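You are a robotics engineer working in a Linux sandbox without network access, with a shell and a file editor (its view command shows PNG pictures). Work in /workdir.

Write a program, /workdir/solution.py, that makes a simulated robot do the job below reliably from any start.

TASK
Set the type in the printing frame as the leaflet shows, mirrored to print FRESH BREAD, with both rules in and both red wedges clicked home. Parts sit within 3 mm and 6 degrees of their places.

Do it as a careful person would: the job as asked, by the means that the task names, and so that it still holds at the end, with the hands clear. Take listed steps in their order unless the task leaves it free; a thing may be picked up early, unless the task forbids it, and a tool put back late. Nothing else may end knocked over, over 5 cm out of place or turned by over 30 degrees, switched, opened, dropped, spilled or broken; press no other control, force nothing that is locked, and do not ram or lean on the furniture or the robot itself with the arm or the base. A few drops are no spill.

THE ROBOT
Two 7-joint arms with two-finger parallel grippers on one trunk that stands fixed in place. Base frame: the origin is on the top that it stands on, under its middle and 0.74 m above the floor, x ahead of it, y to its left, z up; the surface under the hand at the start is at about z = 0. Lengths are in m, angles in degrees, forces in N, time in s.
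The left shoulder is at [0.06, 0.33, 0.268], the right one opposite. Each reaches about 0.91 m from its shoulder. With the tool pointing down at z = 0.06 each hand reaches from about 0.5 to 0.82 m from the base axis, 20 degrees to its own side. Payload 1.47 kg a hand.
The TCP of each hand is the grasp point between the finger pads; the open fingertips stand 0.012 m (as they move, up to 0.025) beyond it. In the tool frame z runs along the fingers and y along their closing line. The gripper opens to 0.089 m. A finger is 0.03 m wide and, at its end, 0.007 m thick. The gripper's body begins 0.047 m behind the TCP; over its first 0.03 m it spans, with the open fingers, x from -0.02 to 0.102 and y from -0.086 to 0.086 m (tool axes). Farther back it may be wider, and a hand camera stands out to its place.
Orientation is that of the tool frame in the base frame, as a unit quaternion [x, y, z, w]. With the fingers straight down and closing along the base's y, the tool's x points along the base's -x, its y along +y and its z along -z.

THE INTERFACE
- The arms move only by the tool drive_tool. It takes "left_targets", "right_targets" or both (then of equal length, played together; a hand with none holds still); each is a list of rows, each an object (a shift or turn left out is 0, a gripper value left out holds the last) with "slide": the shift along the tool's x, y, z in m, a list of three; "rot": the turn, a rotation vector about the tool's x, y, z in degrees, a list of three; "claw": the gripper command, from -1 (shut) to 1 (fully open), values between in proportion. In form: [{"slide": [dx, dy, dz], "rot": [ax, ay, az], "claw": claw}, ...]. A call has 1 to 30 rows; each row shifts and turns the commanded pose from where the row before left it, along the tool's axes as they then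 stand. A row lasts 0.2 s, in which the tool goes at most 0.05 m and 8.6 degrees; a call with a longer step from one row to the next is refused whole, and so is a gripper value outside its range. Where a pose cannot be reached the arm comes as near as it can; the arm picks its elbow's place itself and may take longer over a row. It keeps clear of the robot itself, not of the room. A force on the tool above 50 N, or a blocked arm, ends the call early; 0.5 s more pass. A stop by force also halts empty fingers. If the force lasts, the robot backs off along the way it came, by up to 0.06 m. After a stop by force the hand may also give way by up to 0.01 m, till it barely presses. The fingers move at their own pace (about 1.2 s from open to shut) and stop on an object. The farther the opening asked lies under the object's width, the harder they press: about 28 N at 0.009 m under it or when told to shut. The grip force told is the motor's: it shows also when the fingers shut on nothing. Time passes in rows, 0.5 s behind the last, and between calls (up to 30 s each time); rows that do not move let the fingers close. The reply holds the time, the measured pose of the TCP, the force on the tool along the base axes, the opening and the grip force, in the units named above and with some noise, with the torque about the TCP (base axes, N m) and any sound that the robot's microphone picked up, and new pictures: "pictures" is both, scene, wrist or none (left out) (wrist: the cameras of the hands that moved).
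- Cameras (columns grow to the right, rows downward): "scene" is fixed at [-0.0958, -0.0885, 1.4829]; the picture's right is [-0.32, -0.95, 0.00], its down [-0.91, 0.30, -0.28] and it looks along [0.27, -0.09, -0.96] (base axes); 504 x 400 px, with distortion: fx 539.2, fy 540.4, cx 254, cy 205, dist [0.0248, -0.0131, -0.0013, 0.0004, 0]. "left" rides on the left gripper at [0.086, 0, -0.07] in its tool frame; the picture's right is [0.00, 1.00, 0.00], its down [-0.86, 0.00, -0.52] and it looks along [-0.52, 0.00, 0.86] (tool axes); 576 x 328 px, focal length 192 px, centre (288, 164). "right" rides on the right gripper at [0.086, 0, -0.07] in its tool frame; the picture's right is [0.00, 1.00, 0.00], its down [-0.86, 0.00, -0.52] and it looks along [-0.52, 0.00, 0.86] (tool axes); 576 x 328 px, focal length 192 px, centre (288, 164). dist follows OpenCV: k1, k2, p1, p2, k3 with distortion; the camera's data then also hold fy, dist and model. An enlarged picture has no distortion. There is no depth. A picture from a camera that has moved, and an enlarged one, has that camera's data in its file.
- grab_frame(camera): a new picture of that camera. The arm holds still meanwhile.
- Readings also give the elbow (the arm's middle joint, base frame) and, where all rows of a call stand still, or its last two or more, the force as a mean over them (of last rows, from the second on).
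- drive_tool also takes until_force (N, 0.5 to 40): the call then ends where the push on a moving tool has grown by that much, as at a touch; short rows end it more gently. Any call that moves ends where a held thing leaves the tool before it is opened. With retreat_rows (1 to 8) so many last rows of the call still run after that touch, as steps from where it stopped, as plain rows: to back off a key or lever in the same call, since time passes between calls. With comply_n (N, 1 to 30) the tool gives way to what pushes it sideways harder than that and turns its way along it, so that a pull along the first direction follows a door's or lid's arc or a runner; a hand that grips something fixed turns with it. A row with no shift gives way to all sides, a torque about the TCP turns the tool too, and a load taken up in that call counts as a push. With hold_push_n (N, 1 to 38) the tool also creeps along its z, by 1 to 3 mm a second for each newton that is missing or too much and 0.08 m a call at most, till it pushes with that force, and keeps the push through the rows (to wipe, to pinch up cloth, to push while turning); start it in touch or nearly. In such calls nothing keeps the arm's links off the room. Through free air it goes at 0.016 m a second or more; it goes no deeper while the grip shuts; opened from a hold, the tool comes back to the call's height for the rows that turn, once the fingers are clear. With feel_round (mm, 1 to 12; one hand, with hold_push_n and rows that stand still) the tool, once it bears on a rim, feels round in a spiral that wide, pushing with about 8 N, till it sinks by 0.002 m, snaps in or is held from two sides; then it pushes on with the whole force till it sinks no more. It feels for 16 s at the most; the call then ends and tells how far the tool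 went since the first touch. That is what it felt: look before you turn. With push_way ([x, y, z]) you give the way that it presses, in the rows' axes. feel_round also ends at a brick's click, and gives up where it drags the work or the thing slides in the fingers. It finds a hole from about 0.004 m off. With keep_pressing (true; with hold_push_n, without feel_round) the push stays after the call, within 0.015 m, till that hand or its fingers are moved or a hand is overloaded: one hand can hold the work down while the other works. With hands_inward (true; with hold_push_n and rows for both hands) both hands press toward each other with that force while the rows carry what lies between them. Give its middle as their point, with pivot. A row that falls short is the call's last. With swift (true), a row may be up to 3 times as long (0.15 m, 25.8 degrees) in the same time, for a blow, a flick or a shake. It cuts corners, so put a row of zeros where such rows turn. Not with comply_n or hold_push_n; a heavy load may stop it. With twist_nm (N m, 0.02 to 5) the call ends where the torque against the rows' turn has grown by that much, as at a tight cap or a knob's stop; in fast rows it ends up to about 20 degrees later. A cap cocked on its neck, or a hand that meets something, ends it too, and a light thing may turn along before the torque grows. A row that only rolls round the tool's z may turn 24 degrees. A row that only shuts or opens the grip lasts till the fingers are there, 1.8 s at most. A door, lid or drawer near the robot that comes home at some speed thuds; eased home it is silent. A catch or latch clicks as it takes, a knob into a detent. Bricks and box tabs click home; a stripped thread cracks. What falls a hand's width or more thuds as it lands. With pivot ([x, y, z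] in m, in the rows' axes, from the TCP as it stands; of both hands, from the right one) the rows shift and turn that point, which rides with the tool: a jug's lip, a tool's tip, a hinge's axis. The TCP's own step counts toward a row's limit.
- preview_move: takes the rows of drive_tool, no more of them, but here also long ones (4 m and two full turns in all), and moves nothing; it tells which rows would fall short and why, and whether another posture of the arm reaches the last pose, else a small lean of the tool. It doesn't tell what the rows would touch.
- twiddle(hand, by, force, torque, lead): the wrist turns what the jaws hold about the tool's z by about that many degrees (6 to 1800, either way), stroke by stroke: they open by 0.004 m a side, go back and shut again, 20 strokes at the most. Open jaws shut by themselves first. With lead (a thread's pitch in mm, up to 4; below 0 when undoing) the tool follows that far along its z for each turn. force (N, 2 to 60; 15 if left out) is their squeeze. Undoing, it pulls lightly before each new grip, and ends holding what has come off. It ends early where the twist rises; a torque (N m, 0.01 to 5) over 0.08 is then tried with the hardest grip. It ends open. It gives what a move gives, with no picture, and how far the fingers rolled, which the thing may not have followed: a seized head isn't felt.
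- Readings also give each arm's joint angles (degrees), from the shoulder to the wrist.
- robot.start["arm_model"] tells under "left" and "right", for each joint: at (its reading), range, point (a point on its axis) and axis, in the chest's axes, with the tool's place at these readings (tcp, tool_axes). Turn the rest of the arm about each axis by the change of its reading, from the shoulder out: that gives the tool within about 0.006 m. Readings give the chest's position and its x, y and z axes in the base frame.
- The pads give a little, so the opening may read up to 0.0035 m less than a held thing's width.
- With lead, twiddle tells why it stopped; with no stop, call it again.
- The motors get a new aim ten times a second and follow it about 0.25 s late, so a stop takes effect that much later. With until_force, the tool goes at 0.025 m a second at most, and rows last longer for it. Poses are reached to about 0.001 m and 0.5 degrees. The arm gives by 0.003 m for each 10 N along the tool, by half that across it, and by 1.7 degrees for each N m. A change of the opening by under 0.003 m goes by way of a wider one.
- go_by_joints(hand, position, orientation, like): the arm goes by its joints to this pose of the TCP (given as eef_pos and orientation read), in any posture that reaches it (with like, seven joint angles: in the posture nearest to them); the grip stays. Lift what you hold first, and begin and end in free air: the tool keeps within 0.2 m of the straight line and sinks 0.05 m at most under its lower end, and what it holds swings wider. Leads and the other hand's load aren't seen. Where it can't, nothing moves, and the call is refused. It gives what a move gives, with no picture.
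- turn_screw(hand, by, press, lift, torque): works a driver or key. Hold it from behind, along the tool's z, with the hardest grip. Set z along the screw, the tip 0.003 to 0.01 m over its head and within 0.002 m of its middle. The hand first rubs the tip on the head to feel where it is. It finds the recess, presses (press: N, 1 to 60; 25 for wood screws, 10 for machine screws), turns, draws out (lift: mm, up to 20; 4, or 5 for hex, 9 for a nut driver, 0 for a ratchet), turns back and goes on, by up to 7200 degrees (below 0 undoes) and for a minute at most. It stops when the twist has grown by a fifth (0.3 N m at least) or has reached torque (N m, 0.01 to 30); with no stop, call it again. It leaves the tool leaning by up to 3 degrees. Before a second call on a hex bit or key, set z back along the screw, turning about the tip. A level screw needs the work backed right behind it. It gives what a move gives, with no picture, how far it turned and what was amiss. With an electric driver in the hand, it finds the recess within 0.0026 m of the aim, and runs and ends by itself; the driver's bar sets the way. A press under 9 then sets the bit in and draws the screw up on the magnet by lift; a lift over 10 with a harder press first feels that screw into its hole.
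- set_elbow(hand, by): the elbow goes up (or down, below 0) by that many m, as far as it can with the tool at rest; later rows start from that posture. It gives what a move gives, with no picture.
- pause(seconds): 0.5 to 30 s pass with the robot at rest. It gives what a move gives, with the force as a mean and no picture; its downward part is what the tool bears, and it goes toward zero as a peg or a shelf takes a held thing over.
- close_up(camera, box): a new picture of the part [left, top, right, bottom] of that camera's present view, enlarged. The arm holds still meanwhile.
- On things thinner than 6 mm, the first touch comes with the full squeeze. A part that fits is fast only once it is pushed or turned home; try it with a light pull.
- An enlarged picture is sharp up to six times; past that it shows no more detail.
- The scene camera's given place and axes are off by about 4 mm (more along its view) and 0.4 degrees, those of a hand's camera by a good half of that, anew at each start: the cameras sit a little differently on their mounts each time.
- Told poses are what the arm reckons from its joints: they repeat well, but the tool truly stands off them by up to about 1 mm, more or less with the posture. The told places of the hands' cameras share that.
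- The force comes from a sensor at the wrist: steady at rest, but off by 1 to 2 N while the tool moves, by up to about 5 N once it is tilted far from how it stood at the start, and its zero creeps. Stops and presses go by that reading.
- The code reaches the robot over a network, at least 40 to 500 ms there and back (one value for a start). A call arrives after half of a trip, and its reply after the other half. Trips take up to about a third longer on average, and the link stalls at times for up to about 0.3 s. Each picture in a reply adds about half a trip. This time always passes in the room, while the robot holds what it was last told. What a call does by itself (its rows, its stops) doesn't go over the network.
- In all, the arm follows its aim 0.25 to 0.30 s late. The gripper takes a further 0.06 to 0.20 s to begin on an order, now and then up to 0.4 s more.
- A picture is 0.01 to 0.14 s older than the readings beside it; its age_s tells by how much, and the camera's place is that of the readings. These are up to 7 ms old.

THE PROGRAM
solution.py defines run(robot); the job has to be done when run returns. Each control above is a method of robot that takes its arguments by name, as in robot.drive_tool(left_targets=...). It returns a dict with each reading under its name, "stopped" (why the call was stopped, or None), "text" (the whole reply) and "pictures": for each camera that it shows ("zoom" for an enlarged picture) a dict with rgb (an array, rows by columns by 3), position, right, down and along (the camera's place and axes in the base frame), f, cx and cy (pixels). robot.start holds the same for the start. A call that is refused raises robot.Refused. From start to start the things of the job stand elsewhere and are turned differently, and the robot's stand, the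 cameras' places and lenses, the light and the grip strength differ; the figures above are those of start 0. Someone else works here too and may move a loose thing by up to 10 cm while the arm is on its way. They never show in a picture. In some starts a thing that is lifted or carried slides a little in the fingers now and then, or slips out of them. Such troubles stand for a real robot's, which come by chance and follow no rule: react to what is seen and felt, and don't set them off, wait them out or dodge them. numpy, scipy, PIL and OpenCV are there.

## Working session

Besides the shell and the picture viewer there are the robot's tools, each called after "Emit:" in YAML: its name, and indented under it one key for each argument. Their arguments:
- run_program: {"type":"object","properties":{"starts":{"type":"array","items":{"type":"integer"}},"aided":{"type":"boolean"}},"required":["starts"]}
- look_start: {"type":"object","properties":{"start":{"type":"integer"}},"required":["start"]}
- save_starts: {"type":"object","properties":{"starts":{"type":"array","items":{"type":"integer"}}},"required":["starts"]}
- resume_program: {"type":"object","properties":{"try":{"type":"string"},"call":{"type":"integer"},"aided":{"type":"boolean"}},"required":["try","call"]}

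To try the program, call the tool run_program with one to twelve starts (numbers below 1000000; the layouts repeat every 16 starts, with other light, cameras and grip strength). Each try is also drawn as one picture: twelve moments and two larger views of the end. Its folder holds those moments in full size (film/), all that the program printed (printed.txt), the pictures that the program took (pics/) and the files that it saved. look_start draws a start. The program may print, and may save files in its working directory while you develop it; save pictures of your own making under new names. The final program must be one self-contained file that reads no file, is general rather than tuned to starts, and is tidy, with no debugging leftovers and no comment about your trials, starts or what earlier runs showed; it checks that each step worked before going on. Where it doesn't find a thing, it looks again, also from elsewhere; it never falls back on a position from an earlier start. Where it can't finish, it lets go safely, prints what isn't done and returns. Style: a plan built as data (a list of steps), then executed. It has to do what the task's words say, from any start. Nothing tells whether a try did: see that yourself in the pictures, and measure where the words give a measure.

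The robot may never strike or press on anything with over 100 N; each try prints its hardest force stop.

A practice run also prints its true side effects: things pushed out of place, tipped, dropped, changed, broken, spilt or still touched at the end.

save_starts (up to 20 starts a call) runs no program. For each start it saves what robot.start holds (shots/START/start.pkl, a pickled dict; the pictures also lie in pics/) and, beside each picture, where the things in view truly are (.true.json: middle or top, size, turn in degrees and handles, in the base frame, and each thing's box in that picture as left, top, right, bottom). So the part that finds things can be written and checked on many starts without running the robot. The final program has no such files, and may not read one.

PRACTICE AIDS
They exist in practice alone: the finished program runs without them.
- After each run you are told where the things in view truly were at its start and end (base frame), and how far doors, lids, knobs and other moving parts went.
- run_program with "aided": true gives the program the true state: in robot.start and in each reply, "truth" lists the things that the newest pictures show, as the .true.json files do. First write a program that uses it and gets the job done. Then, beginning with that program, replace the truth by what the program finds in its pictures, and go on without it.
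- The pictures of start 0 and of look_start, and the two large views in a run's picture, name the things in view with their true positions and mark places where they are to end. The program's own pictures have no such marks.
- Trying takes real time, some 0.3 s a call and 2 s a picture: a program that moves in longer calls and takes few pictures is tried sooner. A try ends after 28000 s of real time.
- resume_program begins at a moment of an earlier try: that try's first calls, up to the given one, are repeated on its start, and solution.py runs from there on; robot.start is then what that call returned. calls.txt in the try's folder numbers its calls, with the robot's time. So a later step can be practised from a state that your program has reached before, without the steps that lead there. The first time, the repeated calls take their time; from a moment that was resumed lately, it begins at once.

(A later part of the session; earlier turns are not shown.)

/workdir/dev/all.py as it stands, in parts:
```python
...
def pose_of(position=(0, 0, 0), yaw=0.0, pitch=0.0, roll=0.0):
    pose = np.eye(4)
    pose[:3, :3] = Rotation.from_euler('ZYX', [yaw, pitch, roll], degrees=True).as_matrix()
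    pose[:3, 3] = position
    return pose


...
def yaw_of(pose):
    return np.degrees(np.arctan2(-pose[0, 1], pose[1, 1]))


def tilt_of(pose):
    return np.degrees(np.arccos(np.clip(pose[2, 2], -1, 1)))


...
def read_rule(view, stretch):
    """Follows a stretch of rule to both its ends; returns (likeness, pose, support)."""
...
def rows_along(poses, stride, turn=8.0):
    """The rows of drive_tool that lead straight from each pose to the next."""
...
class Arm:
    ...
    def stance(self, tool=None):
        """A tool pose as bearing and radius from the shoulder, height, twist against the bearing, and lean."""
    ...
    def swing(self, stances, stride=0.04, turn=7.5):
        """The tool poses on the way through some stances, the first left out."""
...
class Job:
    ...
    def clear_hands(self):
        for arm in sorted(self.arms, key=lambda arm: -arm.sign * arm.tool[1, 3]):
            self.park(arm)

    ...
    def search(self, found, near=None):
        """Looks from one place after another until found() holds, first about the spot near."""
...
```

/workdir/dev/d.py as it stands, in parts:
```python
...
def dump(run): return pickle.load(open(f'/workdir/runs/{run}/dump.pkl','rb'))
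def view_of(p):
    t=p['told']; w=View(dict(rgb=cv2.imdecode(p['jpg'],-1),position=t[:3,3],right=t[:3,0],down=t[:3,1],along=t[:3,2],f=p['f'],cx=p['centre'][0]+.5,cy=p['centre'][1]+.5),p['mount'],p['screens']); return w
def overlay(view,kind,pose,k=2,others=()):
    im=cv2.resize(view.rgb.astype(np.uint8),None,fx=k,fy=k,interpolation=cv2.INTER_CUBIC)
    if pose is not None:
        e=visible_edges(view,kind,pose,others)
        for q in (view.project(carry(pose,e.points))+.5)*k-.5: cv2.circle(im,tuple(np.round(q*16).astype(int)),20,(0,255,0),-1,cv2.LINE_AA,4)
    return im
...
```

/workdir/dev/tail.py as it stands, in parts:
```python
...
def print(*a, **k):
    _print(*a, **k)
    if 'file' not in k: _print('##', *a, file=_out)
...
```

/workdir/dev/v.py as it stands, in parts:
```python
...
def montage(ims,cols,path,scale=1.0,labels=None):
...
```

View /workdir/runs/013_start5/film.png

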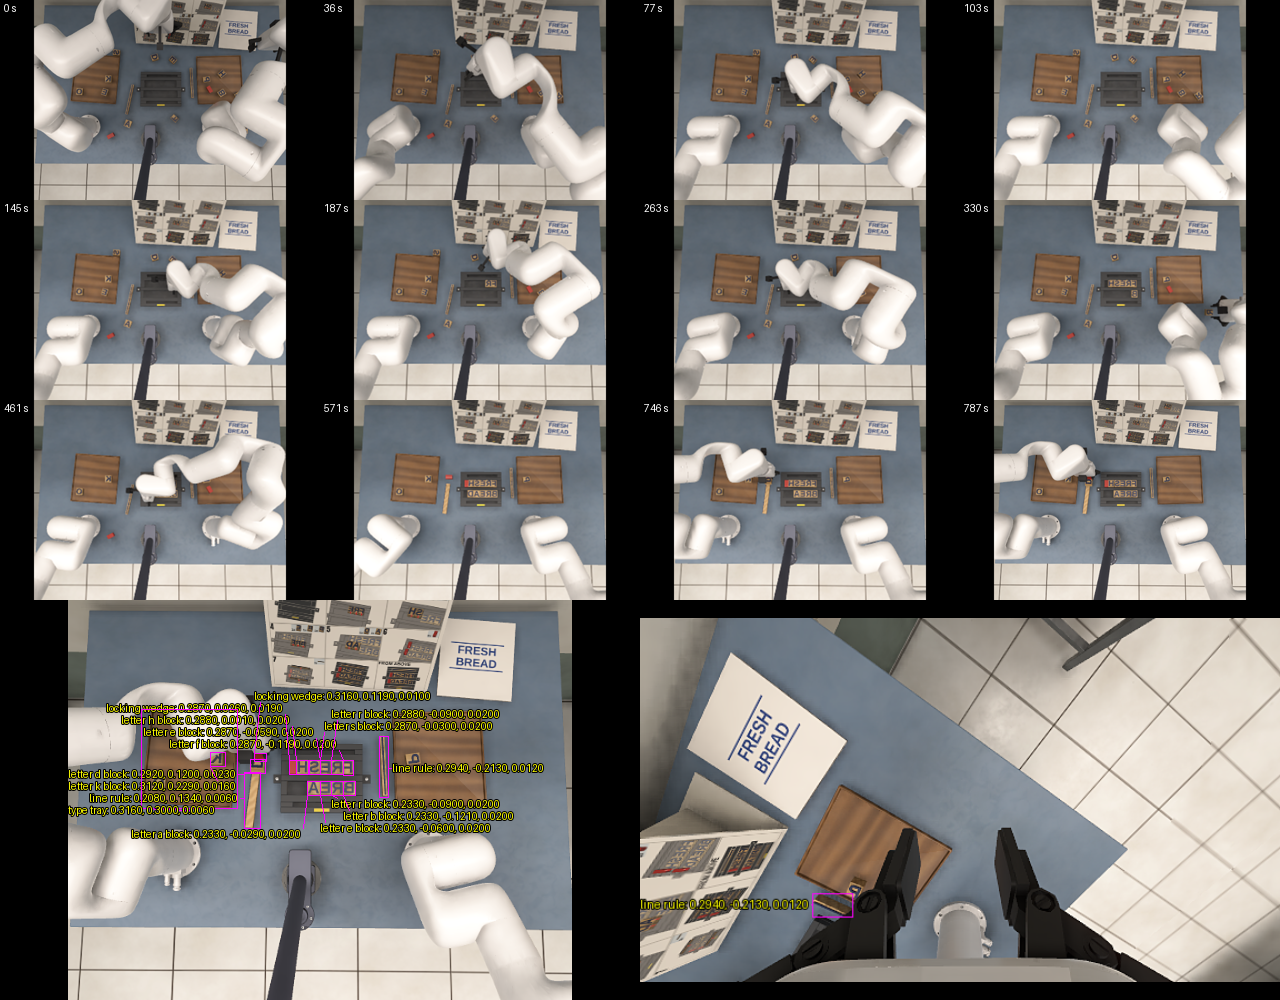

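```bash
cd /workdir/runs; for s in 0 1 2 3 4 5 6 8; do echo $s $(stat -c %y 013_start$s/film.png | cut -c12-19) $(grep -c preview 013_start$s/calls.txt) prev $(grep -c close_up 013_start$s/calls.txt) pics $(grep -c drive_tool 013_start$s/calls.txt) drives; done; for s in 4 6 8; do echo == $s; awk '/set_part \(the rule in the far/{f=1} f' 013_start$s/log.txt | grep -v "sight_frame\|search (fn, None\|'until_force': 6\|> unload\|-> None" | cut -c1-190 | head -48; done
```

```text
0 00:00:00 94 prev 136 pics 257 drives
1 00:00:00 6363 prev 139 pics 165 drives
2 00:00:00 98 prev 137 pics 268 drives
3 00:00:00 110 prev 173 pics 271 drives
4 00:00:00 156 prev 257 pics 324 drives
5 00:00:00 139 prev 160 pics 332 drives
6 00:00:00 116 prev 189 pics 313 drives
8 00:00:00 114 prev 180 pics 269 drives
== 4
> set_part (the rule in the far slot) t=754 cpu=27
> pick (left, Part(rule <0.4619 -0.0673 -0.0026 y107.5 t0.3>), Hold(kind='rule', turn=180, pitch=0), <0.4619 -0.0673 -0.0026 y-72.5 t0.0>) t=754 cpu=27
> insert (left, the rule in the far slot) t=769 cpu=27
    fit sight_load rule pic 171 [-0.47  0.61  0.62] [-0.26  2.18 -0.02] sup 0.14
## the rule in the far slot: the rule does not sit in the fingers as it should
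> put_down (left, <0.4400 0.2100 0.0000 y45.0 t0.0>) t=771 cpu=29
    drive 10 {'until_force': 4} <0.4400 0.2099 0.0381 y-134.8 t179.9> F [-0.2, 0.4, 0.4] w 0.012 row 10 (left hand): TOUCH 
> pick (left, Part(rule <0.4401 0.2099 0.0011 y45.2 t0.1>), Hold(kind='rule', turn=180, pitch=0), <0.4401 0.2099 0.0011 y45.2 t0.0>) t=787 cpu=29
## the rule in the far slot: the rule is no longer where it was
> search (fn, [0.44 0.21]) t=791 cpu=30
> pick (right, Part(rule <0.1092 -0.0892 -0.0025 y159.2 t1.0>), Hold(kind='rule', turn=0, pitch=0), <0.1092 -0.0892 -0.0025 y159.2 t0.0>) t=796 cpu=30
> insert (right, the rule in the far slot) t=813 cpu=30
    fit sight_load rule pic 174 [0.42 0.28 0.81] [-0.22  0.56 -0.21] sup 0.96
    settle [ 0.26 -0.25  0.36] [-0.09  0.13  0.06] 2.3s
    drive 9 {'until_force': 4} <0.3801 -0.0052 0.0473 y-89.8 t179.5> F [0.0, -0.5, -0.2] w 0.012  
    drive 7 {'until_force': 4} <0.3802 -0.0048 0.0456 y-89.8 t179.6> F [-0.4, -0.8, 0.9] w 0.012 row 5 (right hand): TOUCH 
  < insert  -> Part(rule <0.3805 -0.0055 0.0094 y-90.0 t0.2>)
    fit misfit rule pic 177 [0.61 0.07 0.23] [-0.81  1.    0.23] sup 1.00
    fit misfit rule pic 177 [1.46 0.08 0.84] [-0.74  0.1   0.22] sup 0.69
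    fit misfit rule pic 177 [-2.37  0.06  0.18] [-0.83  0.97  0.23] sup 1.00
  < misfit (right, the rule in the far slot, <0.3805 -0.0055 0.0094 y-90.0 t0.2>) -> (<0.3806 -0.0061 0.0096 y-89.8 t1.5>, None)
> set_part (the rule in the near slot) t=835 cpu=30
  < identify (left, type, [0.41 0.18]) -> Part(rule <0.4347 0.2013 -0.0002 y45.3 t1.1>)
> pick (left, Part(rule <0.4347 0.2013 -0.0002 y45.3 t1.1>), Hold(kind='rule', turn=180, pitch=0), <0.4347 0.2013 -0.0002 y45.3 t0.0>) t=904 cpu=36
> insert (left, the rule in the near slot) t=922 cpu=36
    fit sight_load rule pic 246 [-0.73  0.86 -3.05] [-0.26 -0.22  0.08] sup 0.82
    settle [-0.37  0.21 -0.81] [ 0.2  -0.12 -0.08] 0.0s
    drive 10 {'until_force': 4} <0.2404 -0.0071 0.0514 y90.0 t179.4> F [0.1, 0.4, -0.6] w 0.012  
    drive 7 {'until_force': 4} <0.2405 -0.0076 0.0500 y90.0 t179.4> F [0.0, 0.6, 0.7] w 0.012 row 4 (left hand): TOUCH 
  < insert  -> Part(rule <0.2417 -0.0066 0.0100 y-89.9 t0.2>)
    fit misfit rule pic 249 [ 1.02 -0.27 -0.26] [-0.97 -1.61 -0.13] sup 1.00
    fit misfit rule pic 249 [ 3.52 -0.35 -0.5 ] [-1.2  -1.73 -0.14] sup 0.92
    fit misfit rule pic 249 [-1.95 -0.27 -0.21] [-0.98 -1.64 -0.13] sup 1.00
  < misfit (left, the rule in the near slot, <0.2417 -0.0066 0.0100 y-89.9 t0.2>) -> (<0.2414 -0.0077 0.0097 y-90.1 t1.7>, sits badly)
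## the rule in the near slot: it sits badly
> search (fn, [ 0.24 -0.01]) t=942 cpu=37
> pick (left, Part(rule <0.2414 -0.0077 0.0097 y-90.1 t1.7>), Hold(kind='rule', turn=180, pitch=0), <0.2414 -0.0077 0.0097 y-90.1 t0.0>) t=942 cpu=37
> insert (left, the rule in the near slot) t=955 cpu=37
    fit sight_load rule pic 251 [ 0.09  0.57 -1.29] [-0.75  0.68 -0.04] sup 0.07
## the rule in the near slot: the rule does not sit in the fingers as it should
> put_down (left, <0.1700 0.0300 0.0000 y90.0 t0.0>) t=957 cpu=37
    drive 10 {'until_force': 4} <0.1703 0.0291 0.0404 y-89.7 t179.9> F [0.0, 0.3, -0.6] w 0.012 row 9 (left hand): TOUCH 
> pick (left, Part(rule <0.1702 0.0292 0.0034 y90.3 t0.1>), Hold(kind='rule', turn=180, pitch=0), <0.1702 0.0292 0.0034 y-89.7 t0.0>) t=974 cpu=38
> insert (left, the rule in the near slot) t=991 cpu=38
    fit sight_load rule pic 253 [-2.23  0.51 -1.13] [-0.35 -0.58  0.03] sup 0.95
    settle [-0.06  0.15 -0.67] [-0.11 -0.18 -0.16] 1.1s
    drive 10 {'until_force': 4} <0.2406 -0.0093 0.0486 y90.2 t179.3> F [0.0, 0.4, -0.8] w 0.012  
    drive 7 {'until_force': 4} <0.2407 -0.0091 0.0468 y90.2 t179.7> F [0.2, 0.2, -0.2] w 0.012 row 5 (left hand): TOUCH 
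== 6
> set_part (the rule in the far slot) t=708 cpu=23
> pick (left, Part(rule <0.4412 0.1218 -0.0002 y5.7 t2.1>), Hold(kind='rule', turn=180, pitch=0), <0.4412 0.1218 -0.0002 y5.7 t0.0>) t=708 cpu=23
> insert (left, the rule in the far slot) t=725 cpu=23
    fit sight_load rule pic 143 [ 1.36  0.21 -0.21] [-0.16  1.41 -0.09] sup 0.62
    settle [ 0.28  0.14 -0.89] [ 0.18 -0.07  0.08] 3.6s
    drive 10 {'until_force': 4} <0.3796 -0.0540 0.0513 y90.0 t178.5> F [-0.1, 0.3, 1.7] w 0.012 row 10 (left hand): TOUCH 
    drive 7 {'until_force': 4} <0.3795 -0.0543 0.0514 y90.0 t178.4> F [0.2, -0.1, 1.2] w 0.012 row 4 (left hand): TOUCH 
  < insert  -> Part(rule <0.3797 -0.0567 0.0142 y-90.1 t0.3>)
    fit misfit rule pic 146 [-0.93  0.23  0.62] [ 0.39  1.68 -0.11] sup 0.58
    fit misfit rule pic 146 [0.39 0.23 0.62] [ 0.38  1.68 -0.11] sup 0.00
    fit misfit rule pic 146 [-1.4   0.23  0.53] [ 0.4   1.53 -0.11] sup 0.08
  < misfit (left, the rule in the far slot, <0.3797 -0.0567 0.0142 y-90.1 t0.3>) -> (<0.3800 -0.0558 0.0149 y-90.2 t1.5>, sits badly)
## the rule in the far slot: it sits badly
> search (fn, [ 0.38 -0.06]) t=747 cpu=23
> pick (left, Part(rule <0.3800 -0.0558 0.0149 y-90.2 t1.5>), Hold(kind='rule', turn=180, pitch=0), <0.3800 -0.0558 0.0149 y-90.2 t0.0>) t=747 cpu=23
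## the rule in the far slot: the rule is no longer where it was
> search (fn, [ 0.38 -0.06]) t=753 cpu=24
> pick (right, Part(rule <0.1140 -0.0442 -0.0038 y125.1 t3.8>), Hold(kind='rule', turn=0, pitch=-12), <0.1140 -0.0442 -0.0038 y125.1 t3.8>) t=760 cpu=24
> insert (right, the rule in the far slot) t=777 cpu=24
    fit sight_load rule pic 149 [-1.35 -0.07  0.56] [ 0.19  0.28 -0.11] sup 0.81
    settle [ 0.93  0.76 -0.8 ] [-0.43  0.41 -0.14] 8.3s
    drive 10 {'until_force': 4} <0.3805 -0.0509 0.0600 y-89.7 t168.1> F [-0.5, -0.7, 1.4] w 0.012 row 3 (right hand): TOUCH 
    drive 3 {'hold_push_n': 8, 'feel_round': 2.5} <0.3817 -0.0572 0.0597 y-89.9 t168.1> F [0.7, -2.3, 5.0] w 0.012  ['the right tool went since the first touch: [0.001, -0.0064, -0.0002]']
    fit sight_load rule pic 151 [ 0.92  0.25 13.18] [-0.24  5.12  0.16] sup 0.86
    settle [ 1.31  0.94 -2.25] [-0.2   0.45  0.17] 8.5s
    drive 11 {'until_force': 4} <0.3802 -0.0469 0.0476 y-90.4 t163.2> F [-0.3, 0.0, 1.3] w 0.012 row 3 (right hand): TOUCH 
    drive 3 {'hold_push_n': 8, 'feel_round': 2.5} <0.3790 -0.0488 0.0478 y-89.9 t163.2> F [0.9, 0.4, 0.2] w 0.012 row 3 (right hand): it sank and bears again, or is held from two sides ['the
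    fit sight_load rule pic 153 [-2.48  0.35  9.22] [ 0.12 -1.07 -0.01] sup 0.27
## the rule in the far slot: the rule does not sit in the fingers as it should
> put_down (right, <0.4400 -0.0900 0.0000 y90.0 t0.0>) t=835 cpu=24
    drive 10 {'until_force': 4} <0.4408 -0.0967 0.0384 y90.2 t162.5> F [0.2, -0.2, -0.4] w 0.012 row 3 (right hand): TOUCH 
> pick (left, Part(rule <0.4406 -0.0896 0.0150 y90.2 t0.1>), Hold(kind='rule', turn=180, pitch=0), <0.4406 -0.0896 0.0150 y-89.8 t0.0>) t=855 cpu=24
> insert (left, the rule in the far slot) t=873 cpu=25
    fit sight_load rule pic 155 [-1.11  0.19  0.17] [ 0.17 -0.07 -0.16] sup 0.93
    settle [ 0.    0.23 -0.38] [-0.3  -0.03  0.13] 1.3s
    drive 10 {'until_force': 4} <0.3799 -0.0566 0.0484 y89.8 t179.4> F [0.2, 0.0, 0.1] w 0.012  
    drive 7 {'until_force': 4} <0.3798 -0.0571 0.0453 y89.8 t179.5> F [0.1, -0.4, 0.6] w 0.012 row 6 (left hand): TOUCH 
  < insert  -> Part(rule <0.3797 -0.0561 0.0085 y-90.3 t0.4>)
    fit misfit rule pic 158 [-0.51  0.28  0.61] [ 0.21 -0.62 -0.09] sup 1.00
    fit misfit rule pic 158 [2.46 0.28 0.57] [ 0.2  -0.59 -0.09] sup 1.00
    fit misfit rule pic 158 [-1.35  0.35  1.23] [ 0.4   0.3  -0.09] sup 0.64
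  < misfit (left, the rule in the far slot, <0.3797 -0.0561 0.0085 y-90.3 t0.4>) -> (<0.3800 -0.0556 0.0091 y-90.4 t0.9>, None)
> set_part (the rule in the near slot) t=890 cpu=25
  < identify (left, type, [ 0.44 -0.04]) -> Part(rule <0.4368 -0.1009 -0.0004 y89.3 t4.5>)
> pick (left, Part(rule <0.4368 -0.1009 -0.0004 y89.3 t4.5>), Hold(kind='rule', turn=180, pitch=0), <0.4368 -0.1009 -0.0004 y-90.7 t4.5>) t=912 cpu=27
> insert (left, the rule in the near slot) t=940 cpu=28
    unreachable left [-48.39   0.57   0.08 -42.42] -> [-64.93   0.43   0.08 -25.15   0.     0.    -0.  ]
    fit sight_load rule pic 185 [ 0.74  0.86 -1.82] [-0.09 -0.72 -0.16] sup 0.93
== 8
> set_part (the rule in the far slot) t=505 cpu=24
> pick (right, Part(rule <0.3213 -0.1612 -0.0015 y0.0 t1.6>), Hold(kind='rule', turn=0, pitch=0), <0.3213 -0.1612 -0.0015 y-180.0 t0.0>) t=510 cpu=24
## the rule in the far slot: the fingers missed the rule
> pick (right, Part(rule <0.3215 -0.1593 0.0006 y179.9 t0.7>), Hold(kind='rule', turn=0, pitch=0), <0.3215 -0.1593 0.0006 y179.9 t0.0>) t=524 cpu=24
## the rule in the far slot: the rule is no longer where it was
> search (fn, [ 0.32 -0.16]) t=526 cpu=24
> pick (left, Part(rule <0.1276 0.0683 -0.0016 y32.0 t3.1>), Hold(kind='rule', turn=180, pitch=0), <0.1276 0.0683 -0.0016 y32.0 t0.0>) t=530 cpu=25
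> insert (left, the rule in the far slot) t=543 cpu=25
    fit sight_load rule pic 165 [ 2.2  -0.82  0.27] [-0.05 -0.55 -0.39] sup 0.50
    settle [-0.36 -0.07 -0.4 ] [0.25 0.07 0.09] 2.6s
    drive 10 {'until_force': 4} <0.3801 -0.0039 0.0473 y90.1 t179.5> F [0.6, 0.4, 0.2] w 0.0119  
    drive 7 {'until_force': 4} <0.3805 -0.0045 0.0458 y90.0 t179.5> F [0.3, 0.5, 1.2] w 0.0119 row 5 (left hand): TOUCH 
  < insert  -> Part(rule <0.3798 -0.0064 0.0091 y-90.4 t0.2>)
    fit misfit rule pic 168 [ 0.77 -0.31  0.13] [-0.8  -1.03  0.13] sup 1.00
    fit misfit rule pic 168 [ 2.58 -0.42 -0.14] [-1.08 -1.59  0.13] sup 0.87
    fit misfit rule pic 168 [-0.35 -0.33  0.68] [-0.85 -0.26  0.14] sup 0.62
  < misfit (left, the rule in the far slot, <0.3798 -0.0064 0.0091 y-90.4 t0.2>) -> (<0.3795 -0.0072 0.0092 y-90.3 t1.3>, None)
> set_part (the rule in the near slot) t=561 cpu=25
  < identify (left, type, [ 0.24 -0.17]) -> Part(rule <0.2214 -0.1749 -0.0026 y0.4 t1.4>)
> pick (right, Part(rule <0.2214 -0.1749 -0.0026 y0.4 t1.4>), Hold(kind='rule', turn=0, pitch=0), <0.2214 -0.1749 -0.0026 y-179.6 t0.0>) t=572 cpu=26
> insert (right, the rule in the near slot) t=584 cpu=26
    fit sight_load rule pic 176 [ 1.75 -0.69  0.25] [ 0.2   0.82 -0.21] sup 0.71
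    settle [-0.33  0.95 -0.17] [-0.27 -0.11  0.3 ] 5.2s
    drive 10 {'until_force': 4} <0.2410 -0.0041 0.0556 y-90.0 t178.9> F [-0.6, -0.1, 0.2] w 0.0119 row 5 (right hand): TOUCH 
    drive 3 {'hold_push_n': 8, 'feel_round': 2.5} <0.2403 -0.0058 0.0449 y-90.2 t178.4> F [-0.2, 0.2, 0.8] w 0.0119 row 3 (right hand): it sank and bears again, or is held from two sides ['t
    drive 7 {'until_force': 4} <0.2403 -0.0057 0.0449 y-90.2 t178.5> F [0.2, 0.6, 0.2] w 0.0119 row 3 (right hand): TOUCH 
  < insert  -> Part(rule <0.2394 -0.0084 0.0082 y-90.4 t0.6>)
    fit misfit rule pic 179 [-1.63  0.31  0.97] [-0.57  1.51  0.15] sup 1.00
    fit misfit rule pic 179 [1.34 0.31 1.05] [-0.58  1.56  0.15] sup 1.00
    fit misfit rule pic 179 [-4.    0.37  0.75] [-0.39  1.74  0.14] sup 0.92
  < misfit (right, the rule in the near slot, <0.2394 -0.0084 0.0082 y-90.4 t0.6>) -> (<0.2397 -0.0067 0.0092 y-90.2 t1.1>, None)
## FRESH BREAD is set and locked.
```

```bash
cd /workdir/dev; cat > t12.py <<'E'
from d import *
import sys
items=[('013_start4',171),('013_start4',172),('013_start4',251),('013_start6',143),('013_start6',146),('013_start6',147),('013_start8',162),('013_start8',163)]
ims=[];Ds={}
for r,n in items:
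    D=Ds.setdefault(r,dump(r)); f=[x for x in D['fits'] if x[2]==n]; w=view_of(D['pics'][n]); print(r,n,D['pics'][n]['who'])
    ims.append(overlay(w,f[0][1],f[0][4]) if f else overlay(w,None,None))
v.montage(ims,2,'/tmp/a.png',0.55,[f'{r[-1]}:{n}' for r,n in items])
E
python3 t12.py
```

```text
013_start4 171 ['look', 'sight_load']
013_start4 172 ['look', 'pick']
013_start4 251 ['look', 'sight_load']
013_start6 143 ['look', 'sight_load']
013_start6 146 ['look', 'misfit']
013_start6 147 ['look', 'pick']
013_start8 162 ['look', 'pick']
013_start8 163 ['look', 'pick']
```

View /tmp/a.png

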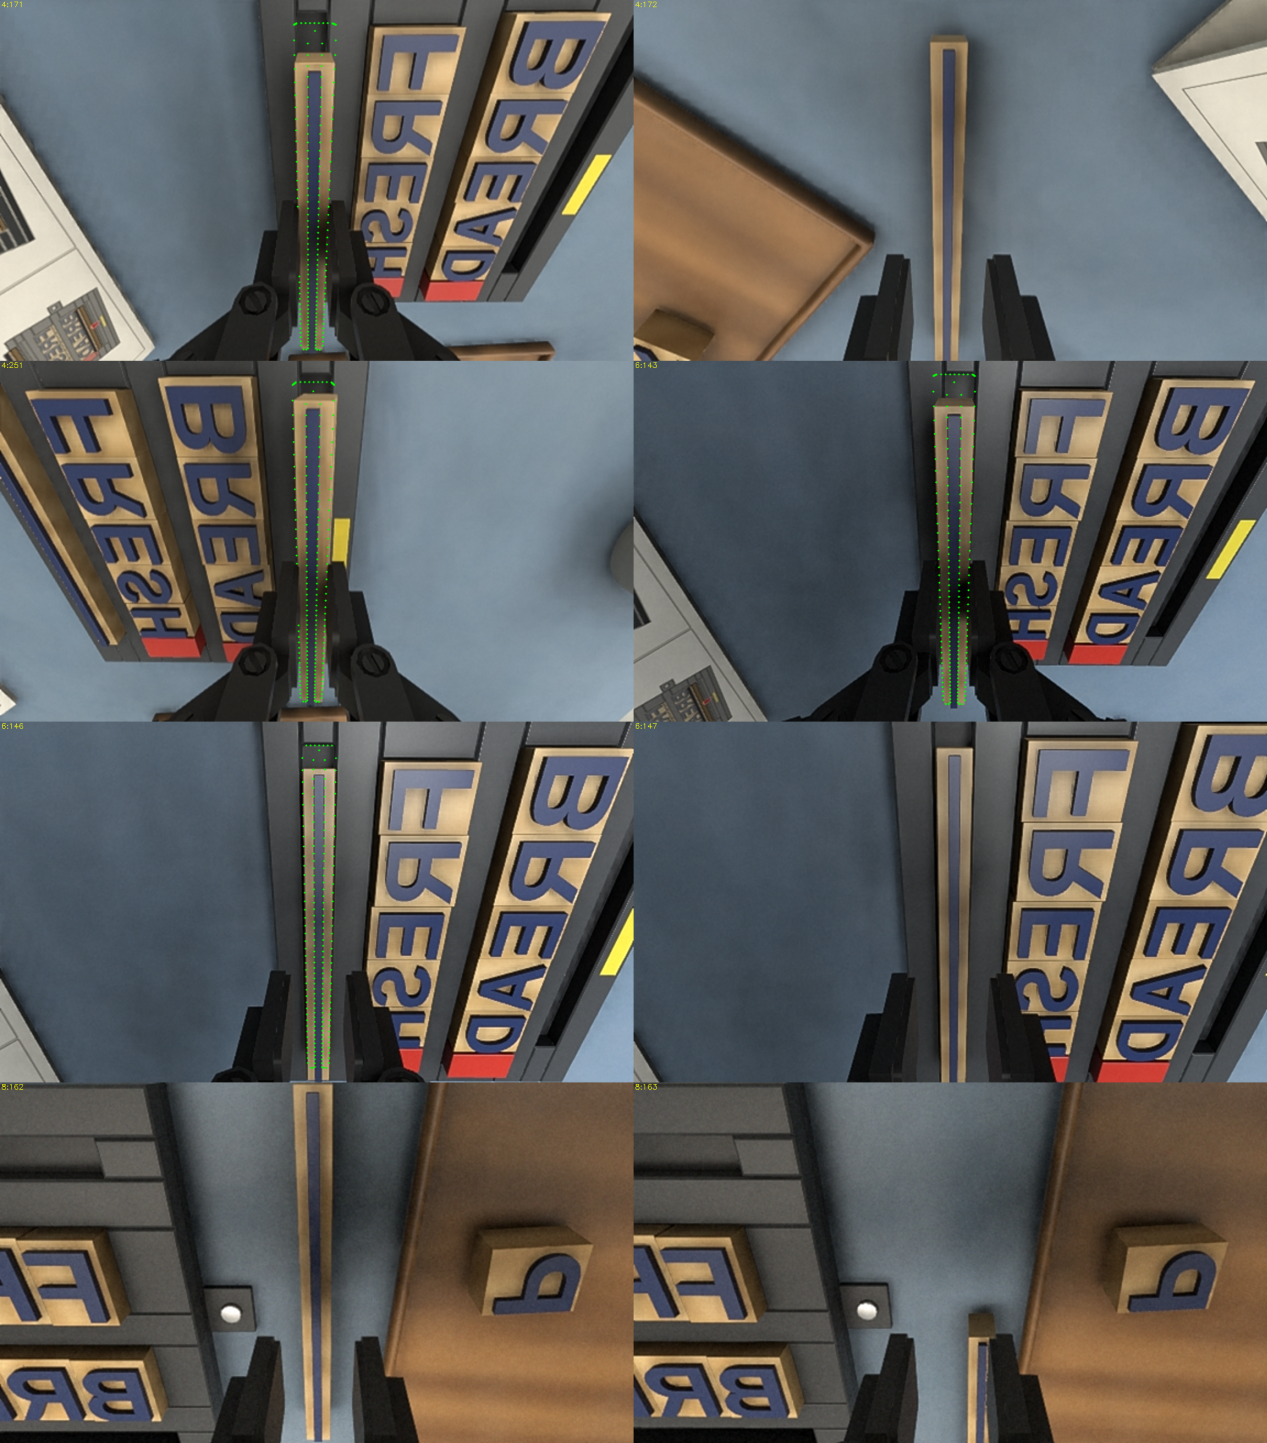

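```bash
cd /workdir/dev; cat > t13.py <<'E'
from d import *
import re,glob
for s in (0,1,2,3,4,5,6,8):
    L=[l for l in open(f'../runs/013_start{s}/log.txt') if 'sight_load' in l]
    out=[]
    for l in L:
        m=re.search(r'sight_load (\w+) pic (\d+) \[(.*?)\] \[(.*?)\] sup (\S+)',l); t=np.array(m[3].split(),float); r=np.array(m[4].split(),float)
        if abs(t[0])>1.6 or abs(t[2])>1.3 or abs(r[1])>1.5 or float(m[5])<0.7: out.append(f'{m[1]}#{m[2]} x{t[0]} z{t[2]} p{r[1]} s{m[5]}')
    print(s,out)
items=[('013_start4',170,(0.4619,-0.0673,107.5)),('013_start4',250,(.2414,-.0077,-90)),('013_start6',142,(.4412,.1218,5.7)),('013_start4',172,(.44,.21,45))]
ims=[];Ds={}
for r,n,g in items:
    D=Ds.setdefault(r,dump(r)); w=view_of(D['pics'][n]); like,p,sup=read_rule(w,pose_of((g[0],g[1],0.0 if n!=250 else .0097),g[2])); print(r,n,D['pics'][n]['who'],like,sup,p[:3,3]*1000,yaw_of(p),tilt_of(p))
    ims.append(overlay(w,'rule',p))
v.montage(ims,2,'/tmp/a.png',0.55,[f'{r[-1]}:{n}' for r,n,g in items])
E
python3 t13.py
```

```text
0 ['F#67 x-0.19 z-2.48 p1.32 s1.00', 'A#107 x-0.38 z-1.69 p-0.8 s1.00', 'wedge#117 x-0.35 z-1.35 p2.04 s0.56', 'wedge#122 x0.86 z-1.61 p2.0 s0.62']
1 []
2 ['wedge#118 x-0.27 z-1.21 p2.11 s0.62', 'wedge#123 x-0.53 z-0.47 p-1.46 s0.64']
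3 ['F#101 x1.02 z-1.44 p0.77 s0.83', 'E#111 x-0.44 z-1.91 p1.03 s0.81', 'A#142 x-0.22 z0.99 p0.61 s0.59', 'wedge#153 x-1.73 z-0.08 p-0.06 s1.00', 'rule#169 x1.02 z1.89 p-0.47 s0.96']
4 ['F#108 x1.26 z-2.5 p1.57 s0.88', 'A#149 x-0.29 z0.04 p0.48 s0.62', 'wedge#166 x-0.7 z-2.85 p-2.13 s1.00', 'rule#171 x-0.47 z0.62 p2.18 s0.14', 'rule#246 x-0.73 z-3.05 p-0.22 s0.82', 'rule#251 x0.09 z-1.29 p0.68 s0.07', 'rule#253 x-2.23 z-1.13 p-0.58 s0.95']
5 ['wedge#132 x0.31 z-0.91 p2.2 s0.81', 'wedge#142 x-0.2 z-0.83 p3.62 s0.38', 'wedge#144 x-0.63 z-0.4 p-2.75 s0.78', 'wedge#147 x0.83 z0.03 p-3.28 s1.00', 'wedge#150 x0.8 z0.57 p-2.84 s0.94', 'wedge#156 x0.78 z-1.13 p1.72 s0.43', 'wedge#158 x0.51 z-0.13 p-3.87 s0.61']
6 ['R#113 x-1.89 z0.35 p0.63 s0.80', 'E#118 x-0.84 z1.79 p-0.41 s0.82', 'wedge#133 x0.07 z-0.68 p2.37 s0.56', 'wedge#138 x-1.29 z-1.17 p-1.09 s0.61', 'rule#143 x1.36 z-0.21 p1.41 s0.62', 'rule#151 x0.92 z13.18 p5.12 s0.86', 'rule#153 x-2.48 z9.22 p-1.07 s0.27', 'rule#185 x0.74 z-1.82 p-0.72 s0.93']
8 ['R#108 x-2.88 z1.13 p6.48 s0.78', 'wedge#158 x2.25 z-1.36 p-0.59 s1.00', 'rule#165 x2.2 z0.27 p-0.55 s0.50', 'rule#176 x1.75 z0.25 p0.82 s0.71']
013_start4 170 ['look', 'pick'] 0.9489708809001972 0.9886363636363636 [463.88 -76.58   1.34] 107.42304157243962 0.7740178906704241
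013_start4 250 ['look', 'pick'] 0.955525227609676 0.9945652173913043 [241.22 -11.48  11.05] -90.0557236842601 1.1869077396340995
013_start6 142 ['look', 'pick'] 0.7507283496374544 0.978021978021978 [444.05 122.52   1.49] 6.026345483307268 0.7487900055408335
013_start4 172 ['look', 'pick'] 0.47726815109855647 0.0 [431.05 211.54   0.69] 45.11261469439168 0.23461802101176
```

View /tmp/a.png

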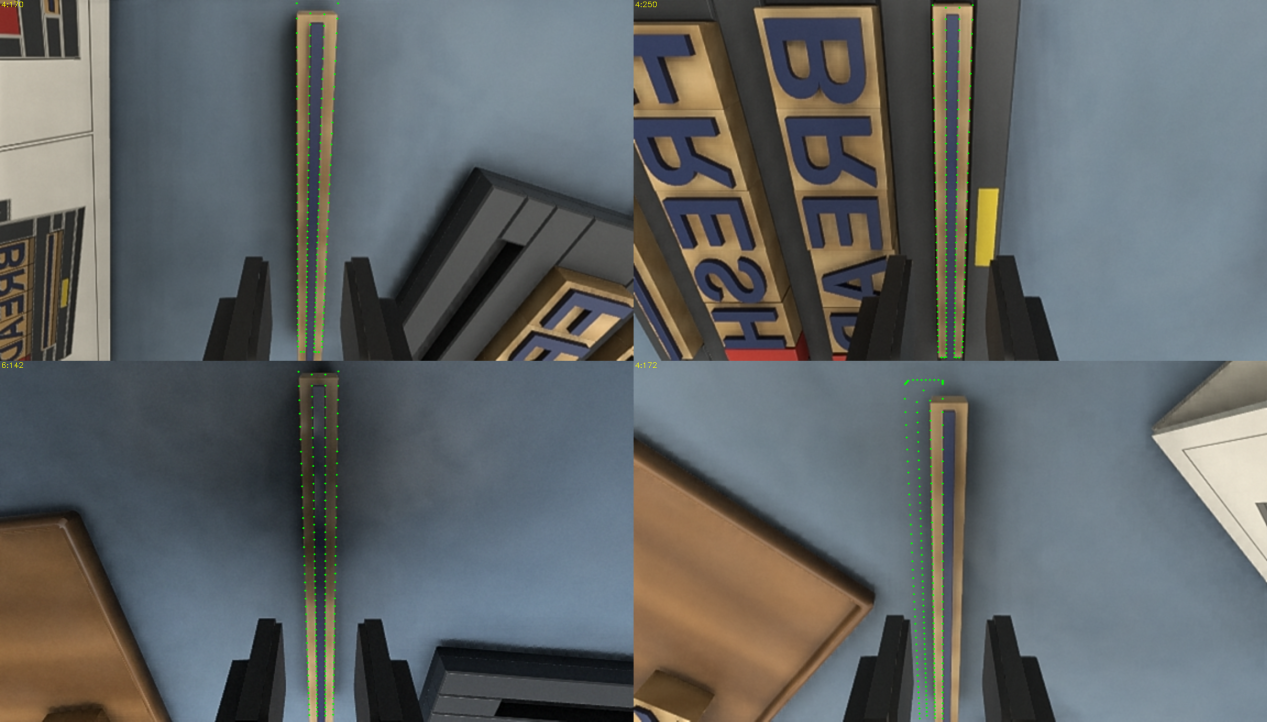

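```bash
cd /workdir/runs; awk '/set_part \(the E in the near/{f=1} f' 013_start1/log.txt | grep unreachable | cut -c5-120 | sort | uniq -c | sort -rn | head -8; grep -B6 "lies otherwise" 013_start[34]/log.txt | grep "pick\|identify" | cut -c1-220;  grep -B4 "F is no longer" 013_start4/log.txt | cut -c1-200; cd ../dev; cat > t12.py <<'E'
from d import *
import sys
items=[('013_start0',117),('013_start0',120),('013_start5',132),('013_start5',141),('013_start5',142),('013_start5',143),('013_start5',147),('013_start8',108)]
ims=[];Ds={}
for r,n in items:
    D=Ds.setdefault(r,dump(r)); f=[x for x in D['fits'] if x[2]==n]; w=view_of(D['pics'][n]); print(r,n,D['pics'][n]['who'])
    ims.append(overlay(w,f[0][1],f[0][4]) if f else overlay(w,None,None))
v.montage(ims,2,'/tmp/a.png',0.5,[f'{r[-1]}:{n}' for r,n in items])
E
python3 t12.py >/dev/null
```

```text
    256 unreachable left [-51.81   0.28   0.09 -37.87] -> [ 64.87   0.13   0.04 100.61  -0.    24.    -0.  ]
    256 unreachable left [-51.81   0.28   0.09 -37.87] -> [ 64.87   0.13   0.04 -79.39   0.   -24.     0.  ]
    200 unreachable left [-51.81   0.28   0.09 -37.87] -> [ 68.44   0.14   0.04   7.04   0.   -12.     0.  ]
    192 unreachable left [-51.81   0.28   0.09 -37.87] -> [ 68.68   0.14   0.04   6.8    0.   -24.     0.  ]
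013_start3/log.txt-> pick (left, Part(wedge <0.1820 0.2068 0.0018 y124.2 t0.4>), Hold(kind='wedge', turn=0, pitch=0), <0.1820 0.2068 0.0018 y124.2 t0.0>) t=515 cpu=23
013_start3/log.txt-  < identify (left, wedge, [0.18 0.21]) -> Part(wedge <0.1830 0.2056 0.0004 y124.3 t0.2>)
013_start4/log.txt-> pick (right, Part(wedge <0.5197 -0.2622 -0.0006 y-168.8 t1.3>), Hold(kind='wedge', turn=180, pitch=12), <0.5197 -0.2622 -0.0006 y11.2 t0.0>) t=676 cpu=25
013_start4/log.txt-  < identify (right, wedge, [ 0.52 -0.26]) -> Part(wedge <0.5207 -0.2619 0.0005 y-167.9 t1.5>)
> set_part (the F in the far row) t=188 cpu=19
> search (fn, None) t=188 cpu=19
> pick (right, Part(F <0.3058 -0.3904 0.0018 y119.4 t2.6>), Hold(kind='F', turn=0, pitch=0), <0.3058 -0.3904 0.0018 y119.4 t0.0>) t=194 cpu=19
  < identify (right, type, [ 0.31 -0.39]) -> None
## the F in the far row: the F is no longer where it was
```

View /tmp/a.png

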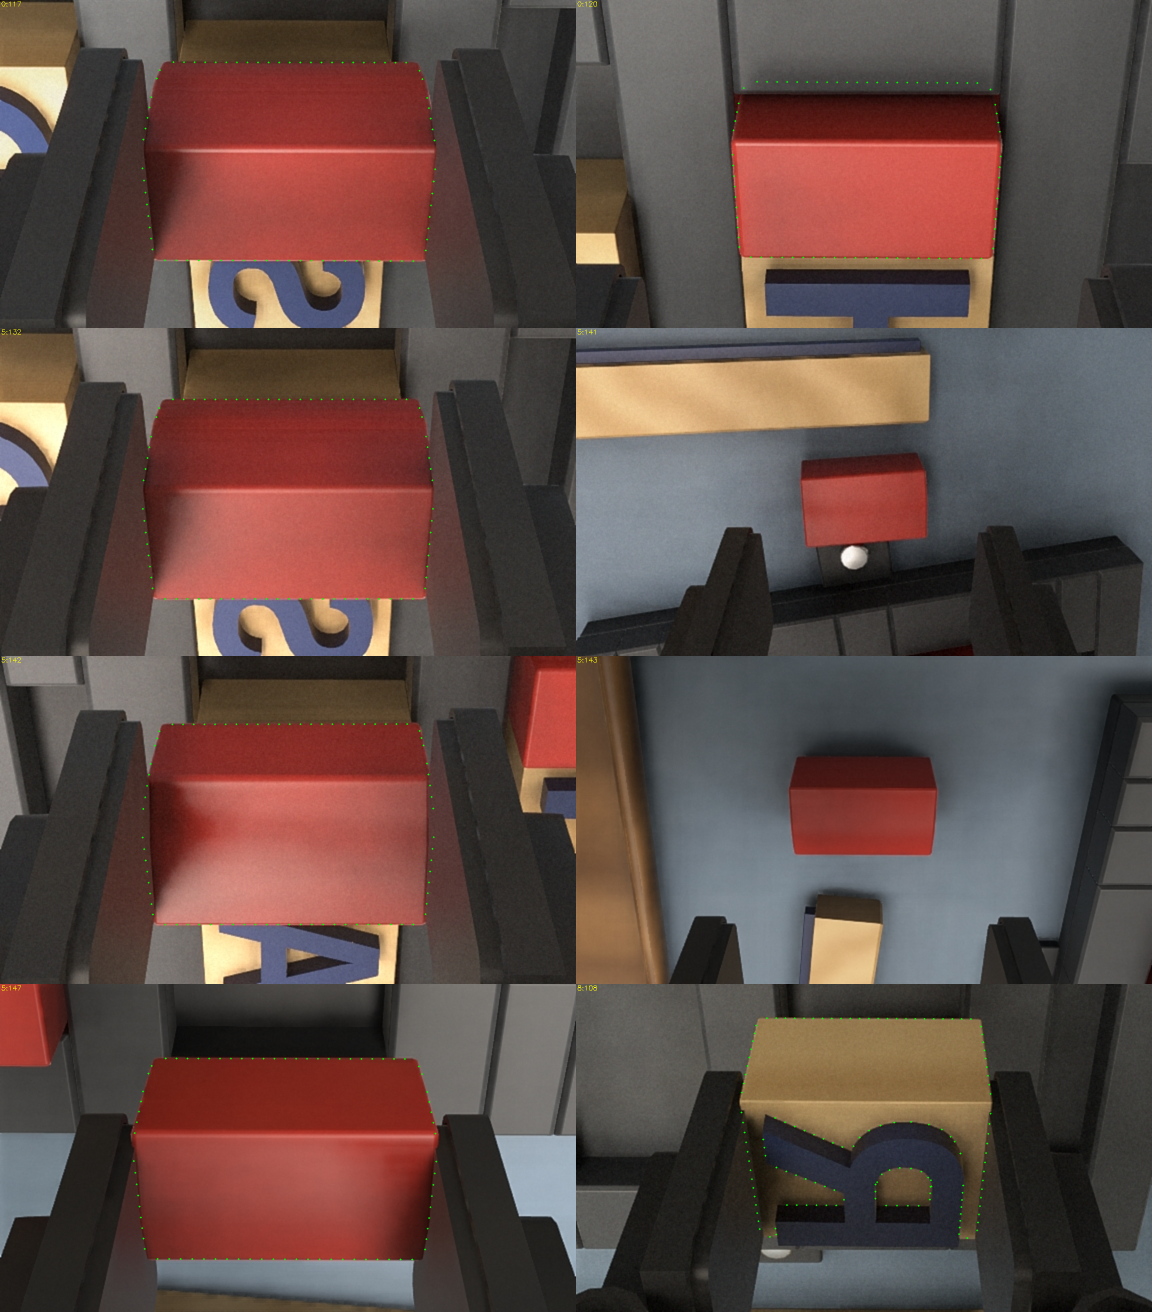

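```bash
cd /workdir/dev; cat > e8.py <<'E'

def run(robot):
    np.set_printoptions(precision=2, suppress=True, linewidth=220, legacy='1.25')
    job = Job(robot); job.clear_hands()
    out = open('log.txt', 'w')
    arm = job.arms[0]
    print(list(arm.reply.keys()), file=out)
    seen = set()
    def prev(stances):
        poses = arm.swing([arm.stance()] + [np.array(s, float) for s in stances])
        keep = np.unique(np.linspace(0, len(poses) - 1, 30).round().astype(int))
        rows = rows_along([arm.tool] + [poses[i] for i in keep], 4.0, 180.0)
        try: t = robot.preview_move(left_targets=rows)['text']
        except robot.Refused as e: return 'R'
        if 'short' in t:
            k = ''.join(c for c in t if not c.isdigit())[-160:]
            if k not in seen: seen.add(k); print('TEXT', stances[-1], len(rows), t[:700], file=out)
            return 'x'
        return '.'
    for b in (65, -30):
      for pitch in (0, -12, -24):
        for r in (0.11, 0.135, 0.16, 0.19):
            res = [prev([[b, 0.28, 0.09, tw, 0, pitch, 0], [b, r + 0.02, 0.085, tw, 0, pitch, 0], [b, r, 0.04, tw, 0, pitch, 0]]) for tw in (-90, -45, 0, 45, 90)]
            print('near', b, pitch, r, ''.join(res), file=out)
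    for pitch in (50, 66):
        for r in (0.3, 0.38, 0.46, 0.54, 0.62):
            res = [prev([[-20, r, 0.12, tw, 0, 0, 0], [-20, r, 0.1, tw, 0, pitch, 0], [-20, r, 0.025, tw, 0, pitch, 0]]) for tw in (-150, -90, -45, 0, 45, 90, 150)]
            print('lean', pitch, r, ''.join(res), file=out)
    out.close()
E
cat all.py e8.py > ../solution.py
```

```text
(no output)
```

Emit:
run_program:
  starts: [1]

```text
start 1: the program ran to its end; ended at 72 s after 196 calls; force stops 0; side effects: none; picture: runs/014_start1/film.png
truly, at the start (base frame, m): letter f block middle [0.282, -0.174, 0.016], turned 6.0 degrees; letter r block middle [0.388, -0.096, 0.016], turned -56.0 degrees; letter s block middle [0.236, 0.473, 0.016], turned 41.0 degrees; letter h block middle [0.064, -0.082, 0.012], turned 158.0 degrees; letter b block middle [0.324, -0.38, 0.012], turned -49.0 degrees; letter r block middle [0.339, -0.266, 0.016], turned -22.0 degrees; letter e block middle [0.112, 0.452, 0.012], turned -14.0 degrees; letter a block middle [0.386, 0.421, 0.016], turned 59.0 degrees; letter d block middle [0.401, 0.562, 0.016], turned -56.0 degrees; line rule middle [0.395, 0.144, 0.012], turned -104.0 degrees; line rule middle [0.38, 0.01, 0.012], turned 3.0 degrees; locking wedge middle [0.515, -0.059, 0.011], turned 72.0 degrees; locking wedge middle [0.397, 0.514, 0.015], turned -88.0 degrees; letter p block middle [0.305, -0.103, 0.016], turned -173.0 degrees; letter k block middle [0.32, 0.42, 0.016], turned -84.0 degrees; type tray middle [0.305, -0.175, 0.006], turned -90.0 degrees
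truly, at the end (base frame, m): letter f block middle [0.282, -0.174, 0.016], turned 6.0 degrees; letter r block middle [0.388, -0.096, 0.016], turned -56.0 degrees; letter e block middle [0.091, -0.215, 0.012], turned -79.0 degrees; letter s block middle [0.236, 0.473, 0.016], turned 41.0 degrees; letter h block middle [0.064, -0.082, 0.012], turned 158.0 degrees; letter b block middle [0.324, -0.38, 0.012], turned -49.0 degrees; letter r block middle [0.339, -0.266, 0.016], turned -22.0 degrees; letter e block middle [0.112, 0.452, 0.012], turned -14.0 degrees; letter a block middle [0.386, 0.421, 0.016], turned 59.0 degrees; letter d block middle [0.401, 0.562, 0.016], turned -56.0 degrees; line rule middle [0.395, 0.144, 0.012], turned -104.0 degrees; line rule middle [0.38, 0.01, 0.012], turned 3.0 degrees; locking wedge middle [0.515, -0.059, 0.011], turned 72.0 degrees; locking wedge middle [0.397, 0.514, 0.015], turned -88.0 degrees; letter o block middle [0.232, 0.558, 0.016], turned -86.0 degrees; type tray middle [0.315, 0.492, 0.006], turned -86.0 degrees
```

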